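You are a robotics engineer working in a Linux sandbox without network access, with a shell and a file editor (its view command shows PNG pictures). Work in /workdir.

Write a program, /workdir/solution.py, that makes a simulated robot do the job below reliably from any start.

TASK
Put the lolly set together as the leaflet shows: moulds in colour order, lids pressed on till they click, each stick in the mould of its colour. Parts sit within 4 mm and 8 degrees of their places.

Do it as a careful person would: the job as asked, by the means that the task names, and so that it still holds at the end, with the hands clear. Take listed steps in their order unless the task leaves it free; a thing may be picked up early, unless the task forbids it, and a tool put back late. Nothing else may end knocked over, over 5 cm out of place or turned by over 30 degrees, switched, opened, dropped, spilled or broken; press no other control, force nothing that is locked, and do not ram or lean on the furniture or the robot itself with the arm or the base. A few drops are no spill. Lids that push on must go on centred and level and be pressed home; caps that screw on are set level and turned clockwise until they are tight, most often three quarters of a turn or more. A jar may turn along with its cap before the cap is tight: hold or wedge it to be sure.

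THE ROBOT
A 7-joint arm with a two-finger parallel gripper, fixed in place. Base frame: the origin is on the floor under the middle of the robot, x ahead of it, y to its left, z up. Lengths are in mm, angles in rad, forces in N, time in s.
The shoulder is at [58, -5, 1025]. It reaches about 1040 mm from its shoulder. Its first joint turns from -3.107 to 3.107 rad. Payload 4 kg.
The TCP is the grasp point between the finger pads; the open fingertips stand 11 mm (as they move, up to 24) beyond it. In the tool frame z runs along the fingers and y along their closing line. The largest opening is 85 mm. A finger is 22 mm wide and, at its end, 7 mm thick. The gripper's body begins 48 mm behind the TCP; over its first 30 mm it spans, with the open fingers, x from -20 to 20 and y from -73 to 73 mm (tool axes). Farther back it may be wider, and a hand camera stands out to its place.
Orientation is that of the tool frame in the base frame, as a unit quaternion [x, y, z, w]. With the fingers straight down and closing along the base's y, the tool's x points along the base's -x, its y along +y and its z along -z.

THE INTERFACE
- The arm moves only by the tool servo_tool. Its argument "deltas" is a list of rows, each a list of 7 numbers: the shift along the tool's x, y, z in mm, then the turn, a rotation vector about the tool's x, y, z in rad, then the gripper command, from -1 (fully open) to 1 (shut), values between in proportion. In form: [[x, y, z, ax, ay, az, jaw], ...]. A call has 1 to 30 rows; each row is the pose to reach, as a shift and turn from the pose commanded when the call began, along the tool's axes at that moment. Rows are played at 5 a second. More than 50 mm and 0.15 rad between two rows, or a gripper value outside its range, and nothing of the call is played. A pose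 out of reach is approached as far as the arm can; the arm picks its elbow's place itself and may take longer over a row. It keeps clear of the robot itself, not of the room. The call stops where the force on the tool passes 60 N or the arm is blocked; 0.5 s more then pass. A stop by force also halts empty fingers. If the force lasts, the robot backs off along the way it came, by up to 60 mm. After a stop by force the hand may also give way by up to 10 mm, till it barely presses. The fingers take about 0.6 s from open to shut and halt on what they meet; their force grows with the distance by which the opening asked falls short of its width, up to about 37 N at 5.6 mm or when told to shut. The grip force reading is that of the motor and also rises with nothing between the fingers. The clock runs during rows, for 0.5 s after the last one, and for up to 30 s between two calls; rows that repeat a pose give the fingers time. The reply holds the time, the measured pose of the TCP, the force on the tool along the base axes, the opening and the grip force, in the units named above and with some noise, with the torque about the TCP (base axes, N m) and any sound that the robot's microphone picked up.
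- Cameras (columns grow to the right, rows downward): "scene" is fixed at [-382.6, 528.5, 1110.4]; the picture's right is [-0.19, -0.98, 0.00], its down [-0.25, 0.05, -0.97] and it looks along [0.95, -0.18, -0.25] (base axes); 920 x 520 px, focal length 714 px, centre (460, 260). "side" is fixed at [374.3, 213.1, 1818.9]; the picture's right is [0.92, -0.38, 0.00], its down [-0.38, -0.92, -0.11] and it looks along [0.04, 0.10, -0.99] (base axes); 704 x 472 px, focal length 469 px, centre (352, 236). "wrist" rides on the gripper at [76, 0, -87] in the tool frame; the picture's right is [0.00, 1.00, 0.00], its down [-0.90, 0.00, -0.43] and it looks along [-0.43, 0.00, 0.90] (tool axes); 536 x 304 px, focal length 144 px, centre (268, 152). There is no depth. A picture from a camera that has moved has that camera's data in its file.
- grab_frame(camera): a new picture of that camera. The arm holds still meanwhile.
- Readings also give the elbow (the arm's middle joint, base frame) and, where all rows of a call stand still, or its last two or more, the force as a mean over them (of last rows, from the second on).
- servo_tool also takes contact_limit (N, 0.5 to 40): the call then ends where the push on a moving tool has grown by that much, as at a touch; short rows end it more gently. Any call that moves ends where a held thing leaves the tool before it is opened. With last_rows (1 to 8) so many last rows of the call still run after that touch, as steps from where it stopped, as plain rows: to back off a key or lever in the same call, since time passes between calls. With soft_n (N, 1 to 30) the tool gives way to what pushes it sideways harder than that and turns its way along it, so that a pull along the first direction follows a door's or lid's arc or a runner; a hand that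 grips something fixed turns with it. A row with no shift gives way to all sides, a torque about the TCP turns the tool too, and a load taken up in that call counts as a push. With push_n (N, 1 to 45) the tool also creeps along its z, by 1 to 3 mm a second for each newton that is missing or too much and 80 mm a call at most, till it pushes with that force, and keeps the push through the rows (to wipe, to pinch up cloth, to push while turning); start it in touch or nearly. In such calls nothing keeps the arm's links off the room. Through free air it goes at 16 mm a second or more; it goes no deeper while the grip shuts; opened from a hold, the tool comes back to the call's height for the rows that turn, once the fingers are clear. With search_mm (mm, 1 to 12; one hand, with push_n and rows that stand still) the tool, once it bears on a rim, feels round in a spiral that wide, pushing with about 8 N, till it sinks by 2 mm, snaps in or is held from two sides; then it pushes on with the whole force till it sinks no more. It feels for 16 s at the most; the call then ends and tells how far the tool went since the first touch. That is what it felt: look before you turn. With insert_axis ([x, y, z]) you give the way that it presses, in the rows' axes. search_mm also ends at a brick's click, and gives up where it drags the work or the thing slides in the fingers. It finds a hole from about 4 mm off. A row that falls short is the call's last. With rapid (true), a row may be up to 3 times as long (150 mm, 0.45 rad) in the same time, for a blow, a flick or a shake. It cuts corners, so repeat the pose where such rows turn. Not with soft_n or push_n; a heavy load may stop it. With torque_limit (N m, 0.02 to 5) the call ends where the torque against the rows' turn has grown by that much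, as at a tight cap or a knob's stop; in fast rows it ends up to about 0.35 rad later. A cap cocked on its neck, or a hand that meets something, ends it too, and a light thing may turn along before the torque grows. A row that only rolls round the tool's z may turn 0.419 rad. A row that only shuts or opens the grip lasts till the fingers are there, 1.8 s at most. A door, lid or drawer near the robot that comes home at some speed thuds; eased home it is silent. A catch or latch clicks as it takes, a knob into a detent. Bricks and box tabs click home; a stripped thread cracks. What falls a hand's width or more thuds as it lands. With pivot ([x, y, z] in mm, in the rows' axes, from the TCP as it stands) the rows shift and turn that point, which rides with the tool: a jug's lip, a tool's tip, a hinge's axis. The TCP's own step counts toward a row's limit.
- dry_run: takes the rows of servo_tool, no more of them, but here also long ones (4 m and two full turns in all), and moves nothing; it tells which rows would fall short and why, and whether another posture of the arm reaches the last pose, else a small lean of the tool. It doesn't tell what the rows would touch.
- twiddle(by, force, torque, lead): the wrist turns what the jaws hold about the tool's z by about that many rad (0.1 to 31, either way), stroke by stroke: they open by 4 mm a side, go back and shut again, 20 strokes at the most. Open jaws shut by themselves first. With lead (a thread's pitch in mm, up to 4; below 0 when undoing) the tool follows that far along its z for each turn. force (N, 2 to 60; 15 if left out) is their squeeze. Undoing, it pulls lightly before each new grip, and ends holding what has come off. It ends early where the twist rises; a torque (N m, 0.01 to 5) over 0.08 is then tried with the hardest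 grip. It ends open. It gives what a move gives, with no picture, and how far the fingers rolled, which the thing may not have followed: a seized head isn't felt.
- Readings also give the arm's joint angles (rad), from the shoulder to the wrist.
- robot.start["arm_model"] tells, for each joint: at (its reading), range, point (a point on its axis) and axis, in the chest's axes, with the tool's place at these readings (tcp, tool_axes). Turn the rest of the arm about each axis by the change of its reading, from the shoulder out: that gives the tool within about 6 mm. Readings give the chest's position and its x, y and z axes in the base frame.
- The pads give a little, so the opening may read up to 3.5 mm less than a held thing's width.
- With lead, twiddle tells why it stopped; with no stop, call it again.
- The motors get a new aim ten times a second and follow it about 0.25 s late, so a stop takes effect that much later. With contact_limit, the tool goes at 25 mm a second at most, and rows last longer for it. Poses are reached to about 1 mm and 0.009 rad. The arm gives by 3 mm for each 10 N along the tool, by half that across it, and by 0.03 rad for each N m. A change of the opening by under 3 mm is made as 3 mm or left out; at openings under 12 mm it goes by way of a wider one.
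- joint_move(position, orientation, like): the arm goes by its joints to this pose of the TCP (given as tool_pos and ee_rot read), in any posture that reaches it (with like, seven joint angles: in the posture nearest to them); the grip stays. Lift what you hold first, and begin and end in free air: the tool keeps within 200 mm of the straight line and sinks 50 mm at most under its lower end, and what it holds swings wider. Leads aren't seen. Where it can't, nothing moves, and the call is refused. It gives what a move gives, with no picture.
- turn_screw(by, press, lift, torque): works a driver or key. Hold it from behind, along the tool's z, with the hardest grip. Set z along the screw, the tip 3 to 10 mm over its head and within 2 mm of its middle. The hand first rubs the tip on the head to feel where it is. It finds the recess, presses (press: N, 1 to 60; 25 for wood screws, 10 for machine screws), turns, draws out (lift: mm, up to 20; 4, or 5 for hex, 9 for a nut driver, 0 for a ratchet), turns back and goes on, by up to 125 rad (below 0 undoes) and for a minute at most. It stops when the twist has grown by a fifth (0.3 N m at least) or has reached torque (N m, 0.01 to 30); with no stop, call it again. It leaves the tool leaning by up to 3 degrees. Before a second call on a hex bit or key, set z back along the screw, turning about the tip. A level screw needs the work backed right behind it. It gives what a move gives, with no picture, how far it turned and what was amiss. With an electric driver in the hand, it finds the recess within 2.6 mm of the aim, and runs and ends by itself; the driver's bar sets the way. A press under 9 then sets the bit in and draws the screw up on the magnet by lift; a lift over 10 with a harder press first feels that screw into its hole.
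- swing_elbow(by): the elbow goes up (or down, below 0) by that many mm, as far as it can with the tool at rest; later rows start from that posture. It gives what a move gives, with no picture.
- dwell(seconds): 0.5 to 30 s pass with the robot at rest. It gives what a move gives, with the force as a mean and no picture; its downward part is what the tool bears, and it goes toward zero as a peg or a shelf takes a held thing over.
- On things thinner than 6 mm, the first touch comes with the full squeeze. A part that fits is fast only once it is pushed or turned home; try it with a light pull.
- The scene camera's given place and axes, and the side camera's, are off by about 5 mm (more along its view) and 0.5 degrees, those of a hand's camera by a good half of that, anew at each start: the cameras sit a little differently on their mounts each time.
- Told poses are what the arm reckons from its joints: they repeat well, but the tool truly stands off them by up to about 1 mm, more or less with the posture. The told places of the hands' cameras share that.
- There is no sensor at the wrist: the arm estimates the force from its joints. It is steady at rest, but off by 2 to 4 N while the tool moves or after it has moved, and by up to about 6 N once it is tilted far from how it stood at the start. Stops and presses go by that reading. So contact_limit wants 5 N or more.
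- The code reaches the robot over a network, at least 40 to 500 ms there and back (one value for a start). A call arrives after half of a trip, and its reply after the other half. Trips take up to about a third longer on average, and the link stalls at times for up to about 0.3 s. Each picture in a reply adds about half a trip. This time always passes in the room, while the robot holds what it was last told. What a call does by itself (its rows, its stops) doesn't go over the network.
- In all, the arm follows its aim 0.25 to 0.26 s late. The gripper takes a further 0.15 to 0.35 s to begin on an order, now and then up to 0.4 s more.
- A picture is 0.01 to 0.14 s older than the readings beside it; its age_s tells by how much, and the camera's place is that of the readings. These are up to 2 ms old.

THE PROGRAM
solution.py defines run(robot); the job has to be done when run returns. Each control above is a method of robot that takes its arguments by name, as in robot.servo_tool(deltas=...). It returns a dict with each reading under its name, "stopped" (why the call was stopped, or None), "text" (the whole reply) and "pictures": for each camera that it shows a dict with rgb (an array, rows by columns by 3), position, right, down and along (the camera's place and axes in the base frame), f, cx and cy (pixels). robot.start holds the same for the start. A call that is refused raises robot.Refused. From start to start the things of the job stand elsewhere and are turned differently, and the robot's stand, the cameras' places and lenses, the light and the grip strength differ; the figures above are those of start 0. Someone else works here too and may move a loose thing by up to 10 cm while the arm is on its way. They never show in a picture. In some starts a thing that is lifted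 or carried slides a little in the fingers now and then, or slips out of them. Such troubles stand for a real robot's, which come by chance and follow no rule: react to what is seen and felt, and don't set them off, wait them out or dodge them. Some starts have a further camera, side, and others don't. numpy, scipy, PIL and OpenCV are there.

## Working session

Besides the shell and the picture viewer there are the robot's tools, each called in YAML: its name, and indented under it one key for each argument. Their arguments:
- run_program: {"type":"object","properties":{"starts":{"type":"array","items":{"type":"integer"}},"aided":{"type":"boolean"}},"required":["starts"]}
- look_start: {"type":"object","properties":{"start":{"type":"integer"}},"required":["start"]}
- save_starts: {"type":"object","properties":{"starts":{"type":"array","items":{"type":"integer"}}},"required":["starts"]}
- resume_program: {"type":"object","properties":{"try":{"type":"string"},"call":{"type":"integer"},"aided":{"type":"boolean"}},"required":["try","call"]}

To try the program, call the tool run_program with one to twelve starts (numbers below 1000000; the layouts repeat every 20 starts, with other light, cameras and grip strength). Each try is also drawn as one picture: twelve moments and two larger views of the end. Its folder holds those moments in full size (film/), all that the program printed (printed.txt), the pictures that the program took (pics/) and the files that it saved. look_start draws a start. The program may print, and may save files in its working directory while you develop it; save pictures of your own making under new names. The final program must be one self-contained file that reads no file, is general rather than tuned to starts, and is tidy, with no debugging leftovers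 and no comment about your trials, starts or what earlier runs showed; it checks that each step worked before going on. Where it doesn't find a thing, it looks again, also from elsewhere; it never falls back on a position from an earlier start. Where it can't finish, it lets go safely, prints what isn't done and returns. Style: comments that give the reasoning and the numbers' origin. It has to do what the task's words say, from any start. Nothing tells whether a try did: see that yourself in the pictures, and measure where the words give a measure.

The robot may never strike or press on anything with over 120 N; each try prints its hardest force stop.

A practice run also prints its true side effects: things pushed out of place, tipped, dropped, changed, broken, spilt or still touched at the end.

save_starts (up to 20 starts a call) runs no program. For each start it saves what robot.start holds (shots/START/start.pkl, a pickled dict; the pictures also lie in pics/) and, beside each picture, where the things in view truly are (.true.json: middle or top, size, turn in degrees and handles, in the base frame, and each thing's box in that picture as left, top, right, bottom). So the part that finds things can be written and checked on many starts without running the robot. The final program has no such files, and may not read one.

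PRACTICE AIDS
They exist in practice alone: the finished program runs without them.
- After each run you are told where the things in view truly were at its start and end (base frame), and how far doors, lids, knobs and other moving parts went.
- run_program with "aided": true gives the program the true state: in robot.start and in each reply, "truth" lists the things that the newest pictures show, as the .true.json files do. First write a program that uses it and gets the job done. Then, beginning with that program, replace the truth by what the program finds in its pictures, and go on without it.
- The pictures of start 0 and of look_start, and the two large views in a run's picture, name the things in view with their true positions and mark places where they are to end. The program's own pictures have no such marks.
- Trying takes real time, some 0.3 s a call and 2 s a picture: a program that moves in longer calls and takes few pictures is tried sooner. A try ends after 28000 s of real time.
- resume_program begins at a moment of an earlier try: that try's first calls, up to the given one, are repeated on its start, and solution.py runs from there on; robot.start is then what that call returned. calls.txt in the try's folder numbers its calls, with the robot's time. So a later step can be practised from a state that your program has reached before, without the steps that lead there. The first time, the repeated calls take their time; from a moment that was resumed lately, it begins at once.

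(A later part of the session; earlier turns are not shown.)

```bash
cd /workdir; cat src/f_scene.py
```

```text
# ----------------------------------------------------------------------------
# What stands where
# ----------------------------------------------------------------------------

def facing(place, like):
    """Things that look alike both ways round are taken the way that is nearer to `like`."""
    return place if place[:3, 0] @ like[:3, 0] > 0 else place @ HALF_TURN


class Scene:
    """Everything on the table, as the hand camera has seen it."""

    def __init__(self, robot, arm):
        self.robot, self.arm, self.kin = robot, arm, arm.kin
        picture = robot.start["pictures"]["wrist"]
        self.gain = white_balance(picture["rgb"])
        self.told = inverse(arm.at) @ camera_pose(picture)
        self.mount = self.told
        self.rack = Thing("rack", RACK)
        self.moulds = [Thing(f"{colour} mould", MOULD, k) for k, colour in enumerate(COLOURS)]
        self.sticks = [Thing(f"{colour} stick", STICK, k) for k, colour in enumerate(COLOURS)]
        self.lids = [Thing("lid", LID) for _ in COLOURS]
        self.fixtures, self.slots = [], []
        self.table = self.rim = None  # the table's height, and the lines of its edges
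        self.bearing = self.area = None  # the way to its middle, and the corners of what is searched
        self.held, self.in_hand = None, None  # the part in the hand, and its pose in the tool frame
        self.as_taken, self.swing = None, 0.0  # that pose before any picture, and how far its tilt may be off
        self.slipped, self.slip_spot = None, None  # the last part that fell, and where the hand was then
        self.ghosts = []  # where a lid seemed to be, but a close look showed none

    def parts(self):
        return self.moulds + self.sticks + self.lids

    def things(self, *skip):
        """All that has a known place, but for what the hand holds."""
        return [thing for thing in self.fixtures + [self.rack] + self.parts()
                if thing.pose is not None and thing is not self.held and thing not in skip]

    def seat(self, shape, index):
        """Where a part of that shape belongs at that hole."""
        return self.rack.pose @ shift(PITCH * (index - 2), 0, KINDS[shape].seat)

    def seated(self, shape, index):
        """The part of that shape which is home at that hole, or None."""
        return next((part for part in self.parts() if part.shape is shape and part.hole == index), None)

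    def leaning(self, most):
        """The clicked lids that are farther than that from their places, as their moulds lean."""
        return [lid for lid in self.lids if lid.clicked and lid.hole is not None
                and norm((lid.pose - self.seat(LID, lid.hole))[:2, 3]) > most]

    def load(self):
        return [Solid(carry(self.in_hand, s.corners)) for s in self.held.shape.solids] if self.held else []

    def forget(self, part):
        """A loose part is then searched for; a seated one is checked in its hole."""
        if part.hole is None:
            part.pose = None

    def move_rack(self, place):
        for part in self.parts():
            if part.hole is not None:
                part.pose = place @ inverse(self.rack.pose) @ part.pose
        self.rack.pose = place

    def look(self):
        reply = self.robot.grab_frame(camera="wrist")
        self.arm.listen(reply)
        picture = reply["pictures"]["wrist"]
        # The picture's axes have more digits than the arm's quaternion.
        tool = pose(camera_pose(picture)[:3, :3] @ self.told[:3, :3].T, self.arm.at[:3, 3])
        return View(picture, self.gain, tool, self.arm.width, self.mount, self.load())

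    def look_from(self, tool):
        self.arm.fly_high(tool, max(self.arm.aim[2, 3], tool[2, 3]))
        return self.look()

    # --- the first look round

    def find_table(self):
        """Turns toward the middle of the wood, then gets its height from three pictures."""
        top = max(self.arm.at[2, 3], self.kin.shoulder[2] + 65)
        self.arm.unfold(top)
        self.bearing = self.kin.bearing(self.arm.at[:3, 3])
        for attempt in range(10):
            view = self.look_from(self.kin.stance(self.kin.around(self.bearing, 450, top), 0.3))
            # Other furniture is wooden too, but farther off than the table's own patches lie apart.
            wood = ndimage.binary_opening(view.framed[1:-1, 1:-1] == WOOD)
            wood &= largest_patch(ndimage.binary_dilation(wood, iterations=20))
            wood = view.on_plane(np.argwhere(wood)[:, ::-1], top - 350)
            wood = wood[norm(wood[:, :2] - self.kin.shoulder[:2], axis=1) < 850]
            if len(wood) < 1500:  # no table this way; go on round, within the first joint's range
                self.bearing = wrap(self.bearing + 1.1) * 0.9
                continue
            off = np.percentile(wrap(self.kin.bearing(wood) - self.bearing), (2, 98)).mean()
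            self.bearing += off
            if abs(off) < 0.1 + 0.03 * attempt:
                break
        else:
            raise Trouble("no table in sight")
        sides = [self.look_from(self.kin.stance(self.kin.around(self.bearing + side, 450, top), 0.3))
                 for side in (0.4, -0.4)]
        # The mats, 8 mm thick, pull the estimate up by about half of that.
        self.table = table_height([sides[0], view, sides[1]], self.kin, self.bearing, top) - 5
        self.area = self.kin.around(*np.meshgrid(self.bearing + np.linspace(-1.15, 1.15, 9), (300, 960)),
                                    np.zeros((2, 9))).reshape(3, -1).T

    def tour(self, skew=0.0):
        """Pictures from an inner and an outer arc, high enough to carry a part over all others.
        Far to the left the upper arm would come close to the mast, sooner on the inner arc."""
        stops = [(min(self.bearing + skew + side, 1.4), 420, 0.2) for side in (-0.75, 0, 0.75)]
        stops += [(min(self.bearing + skew + side, 1.6), 630, 0.42) for side in (0.7, 0.35, 0, -0.35, -0.7)]
        height = self.table + (280 if self.held else 245)
        return [self.look_from(self.kin.stance(self.kin.around(bearing, radius, height), lean))
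                for bearing, radius, lean in stops]

    def circle(self, point):
        """Pictures all round a point. The hand leans differently in each, which is what
        tells how far along the fingers the camera sits."""
        bearing, views = self.kin.bearing(point), []
        radius = np.clip(norm(point[:2] - self.kin.shoulder[:2]), 380, 650)
        spot = self.kin.around(bearing, radius, self.table + (280 if self.held else 200))
        for heading, roll in ((-2.0, 0.4), (-0.7, -0.4), (0.7, 0.4), (2.0, -0.4)):
            level = hand_pose(spot, bearing + np.pi + heading)
            for lean in (roll, -roll, 0):
                tool = level @ shift(-15, 0, 70) @ turn(lean, 0, 0) @ shift(0, 0, -70)
                if self.kin.reaches(tool):
                    views.append(self.look_from(tool))
                    break
        return views

    def fit_rack(self, views, start, reaches, mount_spread=1e-3):
        """Fits the rack's place and, as far as asked, how the camera sits on the hand.
        That is off by some 3 mm and 0.005 rad from what is told."""
        def place(x, view):
            return view.eye @ inverse(nudge(x[4:])) @ view.back @ start @ flat_pose(*x[:4])

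        spread = np.r_[4, 4, 4, 0.03, np.array([3, 3, 4, 0.006, 0.006, 0.006]) * mount_spread]
        seated = [part for part in self.parts() if part.hole is not None]
        carried = [(start @ inverse(self.rack.pose) @ part.pose, part.shape.solids) for part in seated]
        fit = Fit(RACK, GREY, views, place, spread, carried, reaches)
        fit.pose = start @ flat_pose(*fit.x[:4])
        return fit

    def search_rack(self, views):
        guesses = Plan(views, self.area).outline(RACK, self.table + 33, 4, 35)
        return max((self.fit_rack(nearest_views(views, guess, 5), guess, (5, 4, 3, 2), 0.5) for _, guess in guesses),
                   key=lambda fit: fit.support)

    def calibrate(self, views):
        for reaches in ((5, 4, 3, 2), (2, 1.5, 1.2), (1.2, 1.2)):
            fit = self.fit_rack(views, self.rack.pose, reaches, 1.0)
            self.rack.pose, self.mount = fit.pose, self.mount @ nudge(fit.x[4:])
            for view in views:
                view.set_mount(self.mount)
        self.table = self.rack.pose[2, 3] - 33
        return fit.support

    def badge_side(self, views):
        """Above 0 if the dark badge, 60 x 8 mm on the base plate, is on the rack's -y side."""
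        votes, rack = [], bodies([self.rack])
        for side in (-1, 1):
            on, beside = (carry(self.rack.pose, box(xs, side * np.array([33.5, 35, 36.5]), [-24.5]))
                          for xs in (np.linspace(-24, 24, 12), np.r_[-60:-37:2, 38:61:2]))
            votes.append(middling([view.shade(beside, rack, 0.8) - view.shade(on, rack, 0.8) for view in views]))
        return votes[0] - votes[1]

    def find_fixtures(self, plan):
        wood = plan.wood(self.table + 4)
        score, place = find_leaflet(plan, wood, self.table, self.bearing)
        self.fixtures = [Thing("leaflet", LEAFLET, place=place)] * bool(score > 0.65)
        for thing in self.fixtures:
            wood[thing.distance(plan.level(self.table + 0.5)) < 1] = 0
        for score, place in plan.patch(-wood, MAT.solids[0], 16, np.arange(0, np.pi, 0.035), self.table, 2, 230):
            if score > 0.9:
                fit = fit_pose(MAT, GREY, nearest_views(plan.views, place, 6), place, (4, 0.01, 1e-4, 0.03))
                self.fixtures.append(Thing("mat", MAT, place=fit.pose))
        self.fixtures += [Thing("holder", HOLDER, place=place)
                          for score, place in plan.outline(HOLDER, self.table) if score > 0.45]
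        self.find_rim(plan, wood > 0.5)

    def find_rim(self, plan, wood):
        """The table's outline: the wood that hangs together, also by way of the mats on it.
        Its right end, about square to the long edge that faces the robot, stands against a wall."""
        gap = self.floor_gap(plan.level(self.table + 7))
        top = largest_patch(wood | (gap < 6.9)) & (wood | (gap < 0))
        outline = cv2.approxPolyDP(cv2.convexHull(plan.xy[top].astype(np.float32)), 5, True)[:, 0]
        hull = ConvexHull(outline)
        self.rim = hull.equations
        lengths = norm(np.diff(outline[hull.simplices], axis=1)[:, 0], axis=1)
        front = self.rim[np.argmax(lengths * (self.rim @ [*self.kin.shoulder[:2], 1]))]
        ends = lengths * (self.rim[:, :2] @ (-front[1], front[0]) > 0.98)
        if ends.max() > 100:
            self.kin.wall = np.insert(self.rim[np.argmax(ends)], 2, 0)

    def off_table(self, points):
        """How far beyond the table's edge, below 0 on it."""
        return (points[..., :2] @ self.rim[:, :2].T + self.rim[:, 2]).max(-1)

    def floor_gap(self, points):
        """How far above the table or a mat."""
        mats = [thing.distance(points) for thing in self.fixtures if thing.shape is MAT]
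        return np.min([points[..., 2] - self.table, *mats], axis=0)

    def settled(self, part, place):
        """A fit that is within 5 degrees of upright is taken to stand flat. Of a lying stick
        the pictures tell roll and height only roughly: it rests on its handle's flat side."""
        if tilt_of(place) < 0.09:
            return flat_pose(*place[:3, 3], yaw_of(place))
        if part.shape is STICK and abs(place[2, 0]) > 0.95:
            flat = place @ turn(0, 0, np.arctan(place[2, 1] / place[2, 0]))
            gap = self.floor_gap(carry(flat, STICK.solids[0].corners)).min()
            if abs(gap) < 5:
                return raised(flat, -gap)
        return place

    def allowed(self, points):
        """Where a part can be: on the table, and not in the leaflet with its coloured drawings."""
        result = self.off_table(points) < 45
        for thing in self.fixtures:
            if thing.shape is LEAFLET:
                result &= thing.distance(points) > 8
        return result

    def over_block(self, points):
        return np.min([norm(points[..., :2] - slot[:2, 3], axis=-1) for slot in self.slots], axis=0) < 45

    def over_rack(self, points):
        return RACK.hull.distance(carry(inverse(self.rack.pose), points) * [1, 1, 0]) < 8

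    def find_block(self):
        """The block lies along the row of upright sticks, which stand 47 mm apart in it."""
        spots = np.array([stick.pose[:3, 3] for stick in self.things() if stick.shape is STICK
                          and tilt_of(stick.pose) < 0.2 and not self.over_rack(stick.pose[:3, 3])])
        former = [thing.pose for thing in self.fixtures if thing.shape is BLOCK]
        best = 2
        for a in spots:
            for b in spots:
                for index in range(5) if norm(b - a) > 40 else ():
                    block = flat_pose(*a[:2], self.table, np.arctan2(*(b - a)[1::-1])) @ shift(47 * (2 - index), 0, 0)
                    slots = [block @ shift(47 * k, 0, 60.5) for k in range(-2, 3)]
                    filled = sum(np.exp(-(norm(spots - slot[:3, 3], axis=1).min() / 6) ** 2) for slot in slots)
                    # With sticks missing at an end the row is ambiguous: the block has then not moved far.
                    filled -= sum(norm((block - place)[:2, 3]) for place in former) / 500
                    if filled > best:
                        best, found = filled, (block, slots)
        if best > 2:
            self.fixtures = [thing for thing in self.fixtures if thing.shape is not BLOCK]
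            self.fixtures.append(Thing("block", BLOCK, place=found[0]))
            self.slots = found[1]

    def first_survey(self):
        self.find_table()
        for skew in (0, 0.16, 0.08):  # not farther to the right, since the wall is not known yet
            views = self.tour(skew)
            self.rack.pose = self.search_rack(views).pose
            views += self.circle(self.rack.pose[:3, 3])
            support, badge = self.calibrate(views), self.badge_side(views)
            if support > 0.5 and abs(badge) > 0.2:
                break
        else:
            raise Trouble("the rack or its badge can't be made out")
        if badge < 0:
            self.rack.pose = self.rack.pose @ HALF_TURN
        self.find_fixtures(Plan(views, self.area))
        self.find_parts(views)
        self.find_block()
        self.find_parts(views)
        self.look_closer([part for part in self.parts() if part.pose is not None and tilt_of(part.pose) > 0.6], views)

    # --- finding the parts, at first and whenever one has moved

    def fit_near(self, thing, views, guess, spread=(2, 1.5, 0.03, 0.05), reaches=(3, 2, 1.5)):
        return fit_pose(thing.shape, thing.label, nearest_views(views, guess) or views[-1:], guess, spread,
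                        bodies(self.things(thing)), reaches)

    def confirm(self, part, views, guess, least=0.38):
        """The part's fit near the guess, if it is there. Edges of the wrong colour give a
        support of 0.2 at the most; a lid has no colour to go by."""
        fit = self.fit_near(part, views, guess)
        LOG('confirm', part.name, len(views), fit)
        return fit if fit.seen > 20 and fit.support > (0.5 if part.shape is LID else least) else None

    def gone(self, thing, views):
        """True only if the pictures show its place well, and without it."""
        fit = self.fit_near(thing, views, thing.pose, reaches=(2, 1.5))
        LOG('gone', thing.name, len(views), fit)
        return fit.seen > (80 if thing is self.rack else 30) and fit.support < 0.15

    def check(self, view, trusted=()):
        """Someone else works here too: all that the picture shows nearby must still be in place."""
        for thing in self.things(*self.fixtures, *trusted):
            if thing.hole is None and thing.distance(view.eye[:3, 3]) < 300 and self.gone(thing, [view]):
                raise Trouble(f"the {thing.name} has been moved")

    def fit_lid(self, views, place, others):
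        """Tries it flat and askew on a mat's edge; failing that, leaning and on edge."""
        screens, near = bodies(others), nearest_views(views, place)
        askew = [place @ turn(0.3 * np.cos(a), 0.3 * np.sin(a), 0) for a in np.arange(6) * np.pi / 3]
        fit = best_fit(LID, GREY, views, [raised(place, 4), raised(place, -4)] + askew, screens)
        if fit.support < 0.55:
            steep = [raised(place, up) @ turn(*way, 0) for up in (0, 8)
                     for way in ((0, 1.57), (0, 0.8), (0, -0.8), (0.7, 0), (-0.7, 0))]
            fit = max(fit, best_fit(LID, GREY, views, steep, screens), key=lambda f: f.support)
        turned = right_side_up(fit.pose, views, screens)
        if turned is not fit.pose:
            fit = fit_pose(LID, GREY, near, turned, (2, 1, 0.03, 0.05), screens, (2, 1.5))
        if place[2, 3] < self.table + 22 and (fit.support < 0.65 or tilt_of(fit.pose) > 0.6):
            # The thin rim of an upturned lid shows its tilt badly; most likely it lies flat.
            height = self.table + 6.8 + 8 * (self.floor_gap(np.r_[place[:2, 3], self.table + 4]) < 0)
            flat = fit_pose(LID, GREY, near, at_height(place, height) @ UPTURN, (5, 0.7, 0.01, 0.15), screens)
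            if flat.support > fit.support - 0.1 and right_side_up(flat.pose, views, screens) is flat.pose:
                fit = flat
        # It has to rest on something, and a few edges are easily met by chance.
        skin = carry(fit.pose, LID.skin)
        borne = min(self.floor_gap(skin).min(), *(thing.distance(skin).min() for thing in others)) < 5
        fit.merit = fit.support * fit.seen / (fit.seen + 40) if borne and not intrudes(LID, fit.pose, others) else 0
        return fit

    def find_lids(self, views, lids, hints):
        """Searches the table first. A lid that has slipped may also lie on the block, on
        the rack's plate or on the moulds. The heights are those of its middle there."""
        others, found = self.things(), []
        plan = Plan(views, self.area, [thing for thing in others if thing.shape is not LEAFLET])
        levels = [(11, self.allowed)]
        if self.slipped:
            levels += [(73, self.over_rack), (109, self.over_rack)] + [(49, self.over_block)] * bool(self.slots)
        tried = list(self.ghosts)
        for height, allowed in levels:
            for place in hints + lid_spots(plan, self.table + height, allowed):
                middle = place[:3, 3]
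                if (sum(fit.merit > 0.45 for fit in found) > len(lids)
                        or any(norm(middle - spot) < 12 for spot in tried)
                        or any(thing.distance(middle + 7 * UP) < 4 for thing in others if thing.shape is not MAT)):
                    continue
                fit = self.fit_lid(views, place, others)
                tried += [middle, fit.pose[:3, 3]] if fit.merit > 0.45 else [middle]
                LOG('lid?', middle, '->', fit.pose[:3, 3], round(np.degrees(tilt_of(fit.pose))), round(fit.merit, 2), fit)
                if fit.merit > 0.3:
                    found.append(fit)
            if sum(fit.merit > 0.45 for fit in found) >= len(lids):
                break
        for lid in lids:
            best = max(found, key=lambda fit: fit.merit, default=None)
            lid.pose = best and self.settled(lid, best.pose)
            found = [fit for fit in found if norm((fit.pose - best.pose)[:3, 3]) > 18]

    def find_parts(self, views, hints=()):
        """Returns the parts that had to be searched for and were found."""
        loose = [part for part in self.parts() if part.hole is None and part is not self.held]
        faint = {}  # fits at the known places, in case a search finds no better one
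        for part in loose:
            guesses = [part.pose] if part.pose is not None else []
            if part.shape is STICK:  # it may stand in a slot of the block or of a lid
                slots = self.slots + [lid.pose for lid in self.lids if lid.hole is not None]
                guesses = [slot for slot in slots if not guesses or norm((slot - guesses[0])[:3, 3]) < 25] + guesses
            fits = [fit for fit in (self.confirm(part, views, guess, 0.24) for guess in guesses) if fit]
            faint[part] = fits[:1]
            part.pose = next((self.settled(part, fit.pose) for fit in fits if fit.support > 0.38), None)
        lost = [part for part in loose if part.pose is None]
        lids, coloured = ([part for part in lost if (part.shape is LID) == which] for which in (True, False))
        space = ColourSpace(Plan(views, self.area), self.table, self.allowed) if coloured else None
        for part in coloured:
            fit = max(faint[part] + space.find(part, self.things()), key=lambda f: f.support, default=None)
            part.pose = self.settled(part, fit.pose) if fit and fit.support > 0.22 else None
        if lids:
            self.find_lids(views, lids, list(hints))
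        return [part for part in lost if part.pose is not None]

    def look_closer(self, parts, views):
        """From afar, a part that lies or leans is easily taken the wrong way round."""
        hints = [part.pose for part in parts[:3] if part.shape is LID]
        for part in parts[:3]:
            views = views + self.circle(part.pose[:3, 3])
            part.pose = None
        if parts:
            self.find_parts(views, hints)

    def move_stack(self, top, place):
        """Moves a seated mould or lid there, and with it all else that is at its hole."""
        change, spot = place @ inverse(top.pose), top.pose[:3, 3]
        for part in self.things(self.rack, *self.fixtures):
            if part.hole == top.hole or (part.shape is STICK and norm(part.pose[:3, 3] - spot) < 8):
                part.pose = change @ part.pose

    def check_hole(self, index, views):
        """What was put there may be gone. Or it may lean: a mould that is knocked tips
        about the rack's top plate, its foot slides, and it stays so."""
        top = self.seated(LID, index) or self.seated(MOULD, index)
        if not top:
            return
        hole, upright = self.rack.pose @ shift(PITCH * (index - 2), 0, 32), self.seat(top.shape, index)
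        fit = self.fit_near(top, views, top.pose)
        for lean in product(np.arange(-2, 3) / 10, np.arange(-3, 4) / 10) if fit.support < 0.55 else ():
            guess = facing(hole @ turn(*lean, 0) @ inverse(hole) @ upright, top.pose)
            fit = max(fit, self.fit_near(top, views, guess, (3, 1.5, 0.08, 0.06), (4, 3, 2, 1.5)),
                      key=lambda f: f.support - 0.1 * tilt_of(f.pose))
        LOG('lean', top.name, index, (fit.pose - upright)[:3, 3], round(tilt_of(fit.pose), 2), fit)
        if fit.seen > 30 and fit.support > 0.45 and norm((fit.pose - top.pose)[:3, 3]) + 30 * tilt_of(fit.pose) > 2.5:
            self.move_stack(top, fit.pose)
        for part in filter(None, (self.seated(shape, index) for shape in (STICK, LID, MOULD))):
            if not self.gone(part, views) and (part.shape is not MOULD or top is not part or tilt_of(part.pose) < 0.09):
                break  # what bears a part that is in place is there too, though little of it may show
            part.hole = None

    def survey(self, skew):
        """Looks round again, after something has moved or dropped."""
        views = self.tour(skew)
        fit = self.fit_rack(nearest_views(views, self.rack.pose, 5), self.rack.pose, (3, 2, 1.5))
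        LOG('survey rack', '', len(views), fit)
        if fit.support < 0.35:
            fit = max(fit, self.search_rack(views), key=lambda f: f.support)
        self.move_rack(facing(fit.pose, self.rack.pose))
        for index in range(5):
            self.check_hole(index, views)
        found = self.find_parts(views)
        if self.slipped is not None and self.slipped.pose is None:  # something tall may hide it
            views += self.circle(self.slip_spot)
            found += self.find_parts(views)
        self.look_closer([part for part in found if part.shape is LID or tilt_of(part.pose) > 0.1], views)
        self.find_block()

    def fit_in_hand(self, view, doubtful=False):
        """Updates how the held part sits between the pads; tells whether it has slid.
        The pads fix three of its freedoms. One picture tells the other three apart only
        poorly, so a freer explanation has to be clearly the better one."""
        bare, part = copy(view), self.held
        bare.hand = view.fingers
        down = -view.tool[2, :3] * [1, 0, 1]

        def attempt(start, play, swing, sink, reaches=(5, 4, 3, 2, 1.5, 1.2)):
            def place(x, _=None):
                return shift(*down * x[6] + [0, 0, 10]) @ nudge(x) @ shift(0, 0, -10) @ start

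            fit = Fit(part.shape, part.label, [bare], lambda x, v: v.tool @ place(x),
                      (play, 0.3, play, 0.008, swing, 0.012, sink), (), reaches)
            fit.pose = place(fit.x)
            return fit

        def better(old, new, margin):
            LOG('hand', part.name, old, '|', new)
            wins = new.support > max(old.support + margin, 0.4) and new.support * new.seen >= old.support * old.seen
            return new if wins else old

        best = steady = better(*(attempt(start, 0.5, self.swing, 0.3, (2.5, 1.5, 1.2))
                                 for start in (self.as_taken, self.in_hand)), 0.04)
        for depth in (0, 10, 20):
            if not depth or best.support < 0.45:
                best = better(best, attempt(shift(*down * depth) @ steady.pose, 0.5, self.swing, 5), 0.07)
        # A stick shows little but its thin blade, which looks much the same at any swing.
        if part.shape is not STICK or doubtful or best.support < 0.15:
            margin = 0.2 if part.shape is STICK else 0.07
            best = better(best, attempt(self.in_hand, 5, 0.2, 0.3), margin)
            if best.support < 0.4:
                for x, z, swing in product((0, -6, 6), (0, 7, 14), (0, -0.25, 0.25, -0.5, 0.5)):
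                    start = shift(x, 0, z + 10) @ turn(0, swing, 0) @ shift(0, 0, -10) @ self.in_hand
                    best = better(best, attempt(start, 5, 0.2, 0.3, (5, 3, 2, 1.2)), margin)
        if best.support < 0.25:
            return False
        change, self.in_hand = inverse(self.in_hand) @ best.pose, best.pose
        return norm(change[:3, 3]) > 3 or norm(rotvec(change)) > 0.06
```

```bash
cd /workdir; cat src/d_arm.py; cat src/e_find.py
```

```text
# ----------------------------------------------------------------------------
# The arm
# ----------------------------------------------------------------------------

class Trouble(Exception):
    """A step did not go as planned; the caller looks again and tries anew."""


class Kinematics:
    """The arm with its elbow up, which is how it likes to stand."""

    def __init__(self, start):
        model = start["arm_model"]
        points = np.array(model["point"], float)
        self.shoulder = np.array(start["chest position"]) + [*points[0, :2], points[1, 2]]
        self.upper = norm(points[3] - points[1])
        self.fore = norm(points[5] - points[3])
        self.hand = norm(np.array(model["tcp"]) - points[5])
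        self.wall = np.array([0, 0, 0, -1e3])  # the plane of the wall beside the table, once it is known

    def bearing(self, pos):
        return np.arctan2(pos[..., 1] - self.shoulder[1], pos[..., 0] - self.shoulder[0])

    def around(self, bearing, radius, z):
        return np.array([self.shoulder[0] + radius * np.cos(bearing),
                         self.shoulder[1] + radius * np.sin(bearing), z])

    def stance(self, pos, lean):
        """The hand at pos, leaning outward, with the camera on its far side."""
        bearing = self.bearing(pos)
        return hand_pose(pos, bearing + np.pi, np.array([np.sin(bearing), -np.cos(bearing), 0]) * lean)

    def posture(self, tools):
        """For one pose or many: the length left to stretch, and the last three joints
        (the forearm's twist, the wrist's bend, the hand's roll)."""
        fingers = tools[..., :3, 2]
        wrist = tools[..., :3, 3] - self.hand * fingers - self.shoulder
        span, level = norm(wrist, axis=-1), norm(wrist[..., :2], axis=-1)
        at_wrist = np.arccos(np.clip(
            (self.fore ** 2 + span ** 2 - self.upper ** 2) / (2 * self.fore * span), -1, 1))
        slope = (np.arctan2(wrist[..., 2], level) - at_wrist)[..., None]
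        outward = wrist * [1, 1, 0] / level[..., None]
        forearm = outward * np.cos(slope) + UP * np.sin(slope)
        under = outward * np.sin(slope) - UP * np.cos(slope)
        twist = np.arctan2((fingers * np.cross(UP, outward)).sum(-1), (fingers * under).sum(-1))
        bend = np.arccos(np.clip((forearm * fingers).sum(-1), -1, 1))
        hinge = np.cross(fingers, forearm)
        roll = -np.arctan2((hinge * tools[..., :3, 0]).sum(-1), (hinge * tools[..., :3, 1]).sum(-1))
        return self.upper + self.fore - span, abs(twist), bend, roll

    def into_wall(self, tools):
        """How far the open hand would reach into the wall; below 0 if it is clear."""
        plane = self.wall @ tools
        return (plane[..., :3] @ HAND_OUTLINE.T).max(-1) + plane[..., 3]

    def reaches(self, tools):
        """The wrist bends to 2.04 rad and rolls to 3.05; keep off both, off the tightly
        folded elbow, and off the straight wrist, where the arm may flip over."""
        slack, twist, bend, roll = self.posture(tools)
        return ((slack > 10) & (slack < 420) & (bend > 0.4 + 0.15 * twist) & (bend < 1.95)
                & (twist < 1.45) & (abs(roll) < 2.65 - 0.5 * twist) & (self.into_wall(tools) < -10))

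    def within_reach(self, tool):
        """The pose, drawn in, pushed out or leaned back as far as the arm and the wall need it."""
        for _ in range(100):
            slack, twist, bend, _ = self.posture(tool)
            bearing = self.bearing(tool[:3, 3])
            outward = np.array([np.cos(bearing), np.sin(bearing), 0])
            if self.into_wall(tool) > -5:
                tool = shift(*-3 * self.wall[:3]) @ tool
            elif not 7 < slack < 440 or bend > 1.97:
                tool = shift(*outward * (3 if slack >= 440 else -3)) @ tool
            elif bend < 0.36 + 0.15 * twist or twist > 1.5:
                tool = pose(turn(*np.cross(UP, outward) * 0.02)[:3, :3] @ tool[:3, :3], tool[:3, 3])
            else:
                break
        return tool


def jaw_command(width):
    """Opening against command, as the gripper's own readings give it."""
    return float(np.interp(width, [0, 8.3, 17.3, 30.1, 41.9, 64.0, 85.1],
                           [1, 0.8, 0.6, 0.3, 0, -0.5, -1]))


def between(start, end, step=35.0, angle=0.13):
    """Even steps from start (left out) to end; the rows' limits are 50 mm and 0.15 rad."""
    delta = inverse(start) @ end
    six = np.r_[delta[:3, 3], rotvec(delta)]
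    count = int(max(norm(six[:3]) / step, norm(six[3:]) / angle) - 1e-6) + 1
    return [start @ nudge(six * k / count) for k in range(1, count + 1)]


class Arm:
    """Absolute moves on top of servo_tool, whose rows count from the commanded pose.
    `at` is the measured pose and `aim` the best guess at the commanded one."""

    def __init__(self, robot):
        self.robot = robot
        self.kin = Kinematics(robot.start)
        self.heard = ""
        self.bumps = 0  # how often it has run into something where the way seemed free
        self.take(robot.start)
        self.aim = self.at.copy()
        self.jaw = jaw_command(self.width)

    def take(self, reply):
        self.reply = reply
        self.at = pose(Rotation.from_quat(reply["ee_rot"]).as_matrix(), reply["tool_pos"])
        self.width = reply["gripper_width"]
        self.force = np.array(reply.get("mean force", reply["force"]), float)
        self.listen(reply)

    def listen(self, reply):
        self.heard += "".join(line for line in reply.get("text", "").splitlines() if line.startswith("heard"))

    def play(self, poses, **options):
        """Run through the poses; returns why the arm stopped early, or None."""
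        poses = list(poses)
        while poses:
            back, rows = inverse(self.aim), []
            for target in poses[:30]:
                step = back @ target
                if rows and norm(rotvec(step)) > 2.8:  # a rotation vector flips at pi
                    break
                rows.append([*step[:3, 3], *rotvec(step), self.jaw])
            self.take(self.robot.servo_tool(deltas=np.array(rows).tolist(), **options))
            line, poses = [self.aim] + poses[:len(rows)], poses[len(rows):]
            why = self.reply["stopped"] or ("out of reach" if "out of reach" in self.reply["text"] else None)
            if why:
                self.aim = self.stop_on(line) if "row's line" in why else self.at.copy()
                return why
            self.aim = line[-1]
        return None

    def stop_on(self, line):
        """After a touch the commanded pose lies on the rows' line, beside the tool."""
        fine = [p for a, b in zip(line, line[1:]) for p in between(a, b, 0.2, 0.01)]
        return min(fine, key=lambda p: norm(p[:3, 3] - self.at[:3, 3]))

    def fly(self, poses):
        """A move through free air, at whose end the arm stands still."""
        why = self.play(poses + poses[-1:])
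        if why:
            self.bumps += "force" in why or "outside" in why
            raise Trouble(f"the arm stopped on its way: {why}")
        # Friction leaves the tool about 0.4 mm off its aim at random. What is left
        # over after several moves is an error in the guess, and is taken out of it.
        off = inverse(self.aim) @ self.at
        share = 0.3 if norm(off[:3, 3]) < 2 and norm(rotvec(off)) < 0.015 else 1.0
        self.aim = self.aim @ nudge(np.r_[off[:3, 3], rotvec(off)] * share)

    def line(self, target, step=25.0):
        self.fly(between(self.aim, target, step))

    def feel(self, target, step=4.0, limit=6.0):
        """Toward the target until something pushes back; tells whether it did."""
        why = self.play(between(self.aim, target, step), contact_limit=limit)
        if why and "force" not in why:
            raise Trouble(f"the arm stopped: {why}")
        return bool(why)

    def set_jaw(self, width):
        self.jaw = jaw_command(width)
        self.play([self.aim])

    def across(self, start, end, bulge=0.0, step=35.0):
        """Poses from start to end, both included, bent aside by the bulge. The hand turns
        the way round that the last joint allows."""
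        kin = self.kin
        (head0, lean0), (head1, lean1) = heading_and_lean(start), heading_and_lean(end)
        roll0, roll1 = kin.posture(start)[3], kin.posture(end)[3]
        joint = self.reply["joint angles"][6]
        if abs(joint) > 2.5:  # near its ends only the joint itself tells which end it is
            roll0 = joint + wrap(roll0 - joint)
        rough = roll1 - roll0 + wrap(kin.bearing(end[:3, 3]) - kin.bearing(start[:3, 3]))
        swing = rough + wrap(head1 - head0 - rough)
        length = norm((end - start)[:2, 3]) + 2 * norm(bulge)
        count = int(max(length / step, np.hypot(swing, norm(lean1 - lean0)) / 0.13)) + 1
        return [hand_pose(start[:3, 3] * (1 - s) + end[:3, 3] * s + bulge * min(1, 4 * s, 4 - 4 * s),
                          head0 + swing * s, lean0 * (1 - s) + lean1 * s) for s in np.arange(count + 1) / count]

    def path(self, stations, heights):
        """Rows through the stations at those heights, going straight up and down at the ends."""
        level = [at_height(tool, height) for tool, height in zip(stations, heights)]
        poses = stations[:1]
        for corner in level + stations[-1:]:
            for here in between(poses[-1], corner, 35.0, 0.145) if not np.allclose(poses[-1], corner) else ():
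                poses = poses + between(poses[-1], self.kin.within_reach(here), 45.0, 0.145)
        return poses[1:] or stations[-1:]

    def fly_high(self, end, height):
        """For ways high above everything, which need no check."""
        stations = self.across(self.aim, end)
        self.fly(self.path(stations, [height] * len(stations)))
        self.raise_elbow()

    def raise_elbow(self):
        """Left to itself the elbow drifts aside, move by move, till the arm flips over."""
        wrist = self.at[:3, 3] - self.kin.hand * self.at[:3, 2]
        aside = np.cross(UP, wrist - self.kin.shoulder)
        if abs((self.reply["elbow"] - self.kin.shoulder) @ aside) > 70 * norm(aside):
            self.take(self.robot.swing_elbow(by=300))
            LOG('elbow', np.array(self.reply["joint angles"]), (inverse(self.aim) @ self.at)[:3, 3])
            self.aim = self.at.copy()

    def flipped(self):
        """Whether shoulder or wrist are bent the other way than Kinematics reckons."""
        joints = self.reply["joint angles"]
        return joints[5] < 0 or abs(joints[0] - self.kin.bearing(self.at[:3, 3])) > 1.7

    def unflip(self, tool):
        like = [self.kin.bearing(tool[:3, 3]), 0.3, 0.0, 1.5, 0.0, *self.kin.posture(tool)[2:]]
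        self.take(self.robot.joint_move(position=tool[:3, 3].tolist(), like=[float(angle) for angle in like],
                                        orientation=Rotation.from_matrix(tool[:3, :3]).as_quat().tolist()))
        LOG('unflip', np.array(self.reply["joint angles"]))
        self.aim = self.at.copy()

    def unfold(self, height):
        """From any starting posture to the usual one. First outward and toward the front,
        since near the mast at the robot's left the hand has no room to turn."""
        bearing = min(self.kin.bearing(self.at[:3, 3]), 1.1)
        radius = max(norm(self.at[:2, 3] - self.kin.shoulder[:2]), 430)
        self.play(between(self.aim, pose(self.aim[:3, :3], self.kin.around(bearing, radius, self.aim[2, 3]))))
        if self.flipped():
            self.unflip(self.kin.stance(self.kin.around(bearing, 450, height), 0.3))


# ----------------------------------------------------------------------------
# Finding things from several pictures, with no idea yet of where they are
# ----------------------------------------------------------------------------

class Thing:
    def __init__(self, name, shape, label=GREY, place=None):
        self.name, self.shape, self.label, self.pose = name, shape, label, place
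        self.hole = None  # the hole of the rack, once the part is home there
        self.clicked = False

    def distance(self, points):
        return self.shape.distance(carry(inverse(self.pose), points))

    def corners(self):
        return carry(self.pose, self.shape.corners)


def first(pair):
    return pair[0]


def middling(values):
    """The median of those that are known, else 0."""
    known = [value for value in values if np.isfinite(value)]
    return np.median(known) if known else 0.0


def largest_patch(mask):
    patches = ndimage.label(mask)[0]
    return mask & (patches == np.bincount(patches.ravel(), mask.ravel()).argmax())


def bodies(things):
    return [(thing.pose, thing.shape.solids) for thing in things]


def intrudes(shape, place, others):
    """Whether a thing at that place would be inside another, so that the find is false.
    Rack, holder and block have holes for their own kind of part."""
    points = carry(place, shape.skin)
    for other in others:
        if shape is LID and other.shape is RACK:
            gaps = RACK.hull.distance(carry(inverse(other.pose), points))
        elif other.shape in (MOULD, STICK) or shape is LID:
            gaps = other.distance(points)
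        else:
            continue
        if (gaps < -2.5).mean() > 0.08:
            return True
    return False


def table_height(views, kin, bearing, top):
    """The level plane on which the pictures agree best about what is wood."""
    turns, radii = np.meshgrid(bearing + np.linspace(-0.9, 0.9, 120), np.linspace(300, 900, 80))
    scores = {}
    for z in np.arange(top - 600, top - 120, 4.0):
        labels = [v.labels(kin.around(turns, radii, z + 0 * radii).transpose(1, 2, 0)) for v in views]
        pairs = [((a == WOOD) & (b != HAND), (b == WOOD) & (a != HAND)) for a, b in zip(labels, labels[1:])]
        scores[z] = sum((a & b).sum() for a, b in pairs) / (sum((a | b).sum() for a, b in pairs) + 100)
    return max(scores, key=scores.get)


class Plan:
    """The table as seen from straight above, pieced together from the pictures.
    Where one of the `screens` stands in a picture's way, that picture does not count."""

    STEP = 2.5

    def __init__(self, views, area, screens=()):
        self.views = views
        self.screens = [carry(thing.pose, solid.corners) for thing in screens for solid in thing.shape.solids]
        spans = [np.arange(area[:, k].min(), area[:, k].max(), self.STEP) for k in (0, 1)]
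        self.xy = np.stack(np.meshgrid(*spans, indexing="ij"), -1)

    def level(self, z):
        return np.dstack([self.xy, np.full(self.xy.shape[:2], z)])

    def blend(self, z, feature):
        """The mean of feature(view, points) at that height; nearer pictures count more."""
        points, total, weights = self.level(z), 0, 0
        screens = [np.maximum(corners, [-np.inf, -np.inf, z]) for corners in self.screens if corners[:, 2].max() > z + 5]
        for view in self.views:
            seen = (view.labels(points) != HAND) & (sample(view.cover(screens), view.pixels(points)) == 0)
            weight = seen * (300 / norm(points - view.eye[:3, 3], axis=2)) ** 3
            total, weights = total + weight * feature(view, points), weights + weight
        return total / (weights + 1e-4)

    def wood(self, z):
        """From 1 on bare wood to -1 off it; 0 where no picture shows the place."""
        return self.blend(z, lambda view, points: 2.0 * (view.labels(points) == WOOD) - 1)

    def edges(self, z):
        """Edges as complex numbers at twice their normal's angle, so that dark-to-light
        and light-to-dark add up (the rack is shiny) while grain and clutter cancel."""
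        def feature(view, points):
            along_x, along_y = np.gradient(sample(view.tones, view.pixels(points)), axis=(0, 1))
            slope = along_x + 1j * along_y
            return (slope ** 2).sum(2) / ((abs(slope) ** 2).sum(2) + 6.0 ** 2)
        return ndimage.gaussian_filter(self.blend(z, feature), 0.8)

    def matches(self, image, points, weights, yaws, z, count=1, apart=20.0, spin=0):
        """The best (score, pose) of a pattern of weighted points, turned and shifted."""
        size = [fft.next_fast_len(n + int(abs(points).max() * 1.5 / self.STEP)) for n in image.shape]
        spectrum = fft.fft2(image.astype(np.complex64), size)
        best, best_yaw = np.full(image.shape, -np.inf), np.zeros(image.shape)
        for yaw in yaws:
            cells = np.round(points[:, :2] @ turn(0, 0, yaw)[:2, :2].T / self.STEP).astype(int)
            kernel = np.zeros(size, np.complex64)
            np.add.at(kernel, tuple(cells.T), weights * np.exp(1j * spin * yaw))
            score = fft.ifft2(spectrum * fft.fft2(kernel).conj()).real[:image.shape[0], :image.shape[1]]
            best_yaw[score > best] = yaw
            best = np.maximum(best, score)
        found = []
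        for _ in range(count):
            cell = np.unravel_index(best.argmax(), best.shape)
            found.append((best[cell], flat_pose(*self.xy[cell], z, best_yaw[cell])))
            best[norm(self.xy - self.xy[cell], axis=2) < apart] = -np.inf
        return found

    def outline(self, shape, z, count=1, apart=20.0, within=1.0):
        """Places where the edges of the shape's top show, its origin being at height z."""
        top = shape.points[:, 2].max()
        upper = shape.points[:, 2] > top - 0.1
        weights = -(shape.along[upper] @ [1, 1j, 0]) ** 2 / upper.sum()
        return self.matches(self.edges(z + top) * within, shape.points[upper], weights,
                            np.arange(0, np.pi, 0.045 if shape.radius > 50 else 0.1), z, count, apart, spin=2)

    def patch(self, image, solid, rim, yaws, z, count=1, apart=20.0):
        """Places where the image is higher under the solid than on a rim around it."""
        span = np.arange(-solid.radius - rim, solid.radius + rim, self.STEP / 2)
        points = np.stack(np.meshgrid(span, span, [0.0]), -1).reshape(-1, 3) + solid.middle
        gap = solid.distance(points)
        inner, outer = (gap < 0) & (gap > -4 * rim), (gap > 1) & (gap < rim)
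        keep = inner | outer
        weights = inner / inner.sum() - outer / outer.sum()
        return self.matches(image, points[keep], weights[keep], yaws, z, count, apart)


def nearest_views(views, place, count=4):
    """The closest pictures that have this place in frame."""
    showing = [v for v in views if v.labels(place[:3, 3]) != HAND]
    return sorted(showing, key=lambda v: norm(v.eye[:3, 3] - place[:3, 3]))[:count]


def best_fit(shape, label, views, guesses, others):
    """Fits each guess with all six freedoms, and polishes the one that meets most edges."""
    near = nearest_views(views, guesses[0])
    fits = [fit_pose(shape, label, near, guess, (6, 5, 0.12, 0.15), others, (4, 3, 2)) for guess in guesses]
    best = max(fits, key=lambda fit: fit.support)
    return fit_pose(shape, label, near, best.pose, (3, 3, 0.06, 0.06), others, (2, 1.5, 1.2))


def find_leaflet(plan, wood, table, toward):
    """Its lower edge is the one straight line of that length with wood before it and
    beside it, and none behind it. It faces the robot, give or take 0.8 rad."""
    x, y = (a.ravel() for a in np.meshgrid(np.arange(-232, 233, 2.0), np.arange(-21, 44, 2.0)))
    sheet, front = (abs(x) < 210) & (y > 0), (abs(x) < 210) & (y < 0)
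    sides = (abs(x) > 212) & (y < 20)
    weights = 0.35 * front / front.sum() + 0.2 * sides / sides.sum() - 0.45 * sheet / sheet.sum()
    return plan.matches(wood, np.c_[x, y], weights, toward - np.pi / 2 + np.arange(-0.8, 0.8, 0.025), table)[0]


def lid_spots(plan, height, allowed):
    """Places where a lid may lie with its middle at about that height. Right way up it is
    whiter than its surroundings; upside down it is grey, and only its outline tells."""
    white = plan.blend(height + 7, lambda view, points: sample(view.whiteness, view.pixels(points)))
    within = allowed(plan.level(height + 7)) & (white > 1)
    white = np.where(within, white - middling(white[within][::7]), 0)
    patches = plan.patch(white, LID.solids[0], 7, np.arange(0, np.pi, 0.13), height, 16, 24.0)
    outlines = sorted((match for up in (-4, 4) for match in plan.outline(LID, height + up, 6, 24.0, within)),
                      key=first, reverse=True)
    patches = [place for score, place in patches if score > 0.1]
    return patches[:6] + [place for score, place in outlines[:8] if score > 0.25] + patches[6:]


def right_side_up(place, views, others):
    """A lid's outline is the same both ways up. Its closed side is evenly bright; on its
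    hollow side the rim and the middle stand out from the shaded band between them."""
    votes = []
    for view, side in product(nearest_views(views, place), (1, -1)):
        sight = carry(inverse(place), view.eye[:3, 3])
        if side * sight[2] > 0.35 * norm(sight):
            rings = [carry(place, ring(14.65 - inset, 26.63 - inset, 0, side * 6.8)) for inset in (2, 4.5, 10)]
            rim, band, middle = (view.shade(np.linspace(a, np.roll(a, 1, 0), 12).reshape(-1, 3), others, 0.3)
                                 for a in rings)
            # Grain and sharpening make up to 7 per cent; from close by the hollow makes over 20.
            limit = np.interp(norm(sight), (170, 260), (0.15, 0.07))
            votes.append(side * (abs(rim - band) + abs(middle - band) - limit))
    LOG('side', place[:3, 3], np.array(votes) * 100)
    return place @ UPTURN if middling(votes) > 0 else place


class Silhouette:
    """The blots of one colour that lie on some points, to judge poses by."""

    def __init__(self, views, label, points, radius, others):
        self.windows = []
        middle = points.mean(0)
        for view in views:
            uv = np.round(view.pixels(points)[view.labels(points) == label]).astype(int)
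            if not len(uv):
                continue
            frame = view.pixels(middle + box(*[both(radius)] * 3))
            low, high = (np.clip(corner, 0, view.size).astype(int) for corner in (frame.min(0), frame.max(0) + 1))
            window = np.s_[low[1]:high[1], low[0]:high[0]]
            labels = view.framed[1:-1, 1:-1]
            blots = ndimage.label(labels == label)[0]
            blot = np.isin(blots[window], blots[uv[:, 1], uv[:, 0]])
            # The hand hides the part; the rack or a part of another colour does so half of the time.
            screen = (labels[window] < GREY).astype(np.uint8)
            for other in others:
                if other.shape is RACK:
                    outline = view.pixels(other.corners()) - low
                    cv2.fillConvexPoly(screen, cv2.convexHull(outline.astype(np.int32)), 1)
            counted = np.select([labels[window] == HAND, (screen > 0) & ~blot], [0, 0.4], 1)
            if blot.any():
                self.windows.append((view, low, blot, blot.sum(), counted))

    def overlap(self, shape, place):
        """Intersection over union, as a mean over the pictures."""
        total = 0.0
        for view, corner, blot, area, counted in self.windows:
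            drawn, local = np.zeros(blot.shape, np.uint8), view.back @ place
            for solid in shape.solids:
                outline = (view.project(carry(local, solid.corners)) - corner) * 8
                cv2.fillConvexPoly(drawn, cv2.convexHull(outline.astype(np.int32)), 1, shift=3)
            common = np.count_nonzero(drawn & blot)
            total += common / (counted[drawn > 0].sum() + area - common)
        return total / max(len(self.windows), 2)


class ColourSpace:
    """For each small cell above the table, how many pictures show it in each colour."""

    def __init__(self, plan, table, allowed):
        self.views, self.table = plan.views, table
        self.points = np.stack([plan.level(z)[::2, ::2] for z in table + np.arange(3, 170, 5)], 2)
        self.hits = np.zeros((len(COLOURS), *self.points.shape[:3]), np.uint8)
        self.misses = np.zeros(self.points.shape[:3], np.uint8)
        for view in plan.views:
            labels = view.labels(self.points)
            self.misses += (labels == GREY) | (labels == WOOD)
            self.hits += labels == np.arange(len(COLOURS))[:, None, None, None]
        self.allowed = allowed(self.points)

    def find(self, part, others):
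        """A list with the best fit of the mould or stick, or an empty one."""
        hits = self.hits[part.label]
        clusters = ndimage.label((hits >= 2) & (hits > 2 * self.misses) & self.allowed)[0]
        fits = []
        for index in np.argsort(-np.bincount(clusters.ravel(), hits.ravel())[1:])[:4]:
            cloud = self.points[clusters == index + 1]
            for other in others:
                if other.label == part.label:
                    cloud = cloud[other.distance(cloud) > 12]
            guesses = self.guesses(part, cloud, others) if len(cloud) >= 12 else []
            top = max(map(first, guesses), default=0)
            if top > 0.45:
                close = [place for score, place in guesses if score > top - 0.1]
                fit = best_fit(part.shape, part.label, self.views, close, bodies(others))
                if not intrudes(part.shape, fit.pose, others):
                    fits.append((top + fit.support, fit))
        return [fit for _, fit in sorted(fits, key=first)[-1:]]

    def guesses(self, part, cloud, others):
        """Tries the part standing, upside down, lying and aslant, in many turns each.
        Each round moves the guesses in finer steps and drops the worse half."""
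        shape, middle = part.shape, cloud.mean(0)
        blots = Silhouette(nearest_views(self.views, shift(*middle), 5), part.label, cloud, 70, others)
        longest = np.linalg.svd(cloud - middle, full_matrices=False)[2][0]
        slant = turn(0, 0, np.arctan2(longest[1], longest[0])) @ turn(0, np.arccos(longest[2]), 0)

        def scored(place):
            # Things don't sink into the table, and seldom rest on more than a mat.
            gap = carry(place, shape.corners)[:, 2].min() - self.table
            return blots.overlap(shape, place) - 0.06 * (gap > 16) - 0.03 * max(-gap - 4, 0), place

        pool = []
        for angle in np.arange(12) * np.pi / 12:
            spin = turn(0, 0, angle)
            lying = [spin @ spin @ turn(*axis * np.pi / 2) for axis in np.eye(3)[:2]]
            for way in [spin, UPTURN @ spin, slant @ spin, slant @ UPTURN @ spin] + lying:
                place = shift(*middle) @ way @ shift(*-shape.solids[0].middle)
                rest = raised(place, self.table + 4 - carry(place, shape.corners)[:, 2].min())
                pool.append(max(scored(place), scored(rest), key=first))
        for step, keep in ((8, 40), (4, 18), (2, 8)):
            pool = sorted(pool, key=first, reverse=True)[:keep]
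            if pool[0][0] < 0.5 - step / 25:  # the wrong size altogether
                return []
            for move in np.vstack([np.eye(4), -np.eye(4)] * 2) * [step, step, step, step / 40]:
                swing = shift(*middle) @ flat_pose(*move) @ shift(*-middle)
                pool = [max(guess, scored(swing @ guess[1]), key=first) for guess in pool]
        return pool
```

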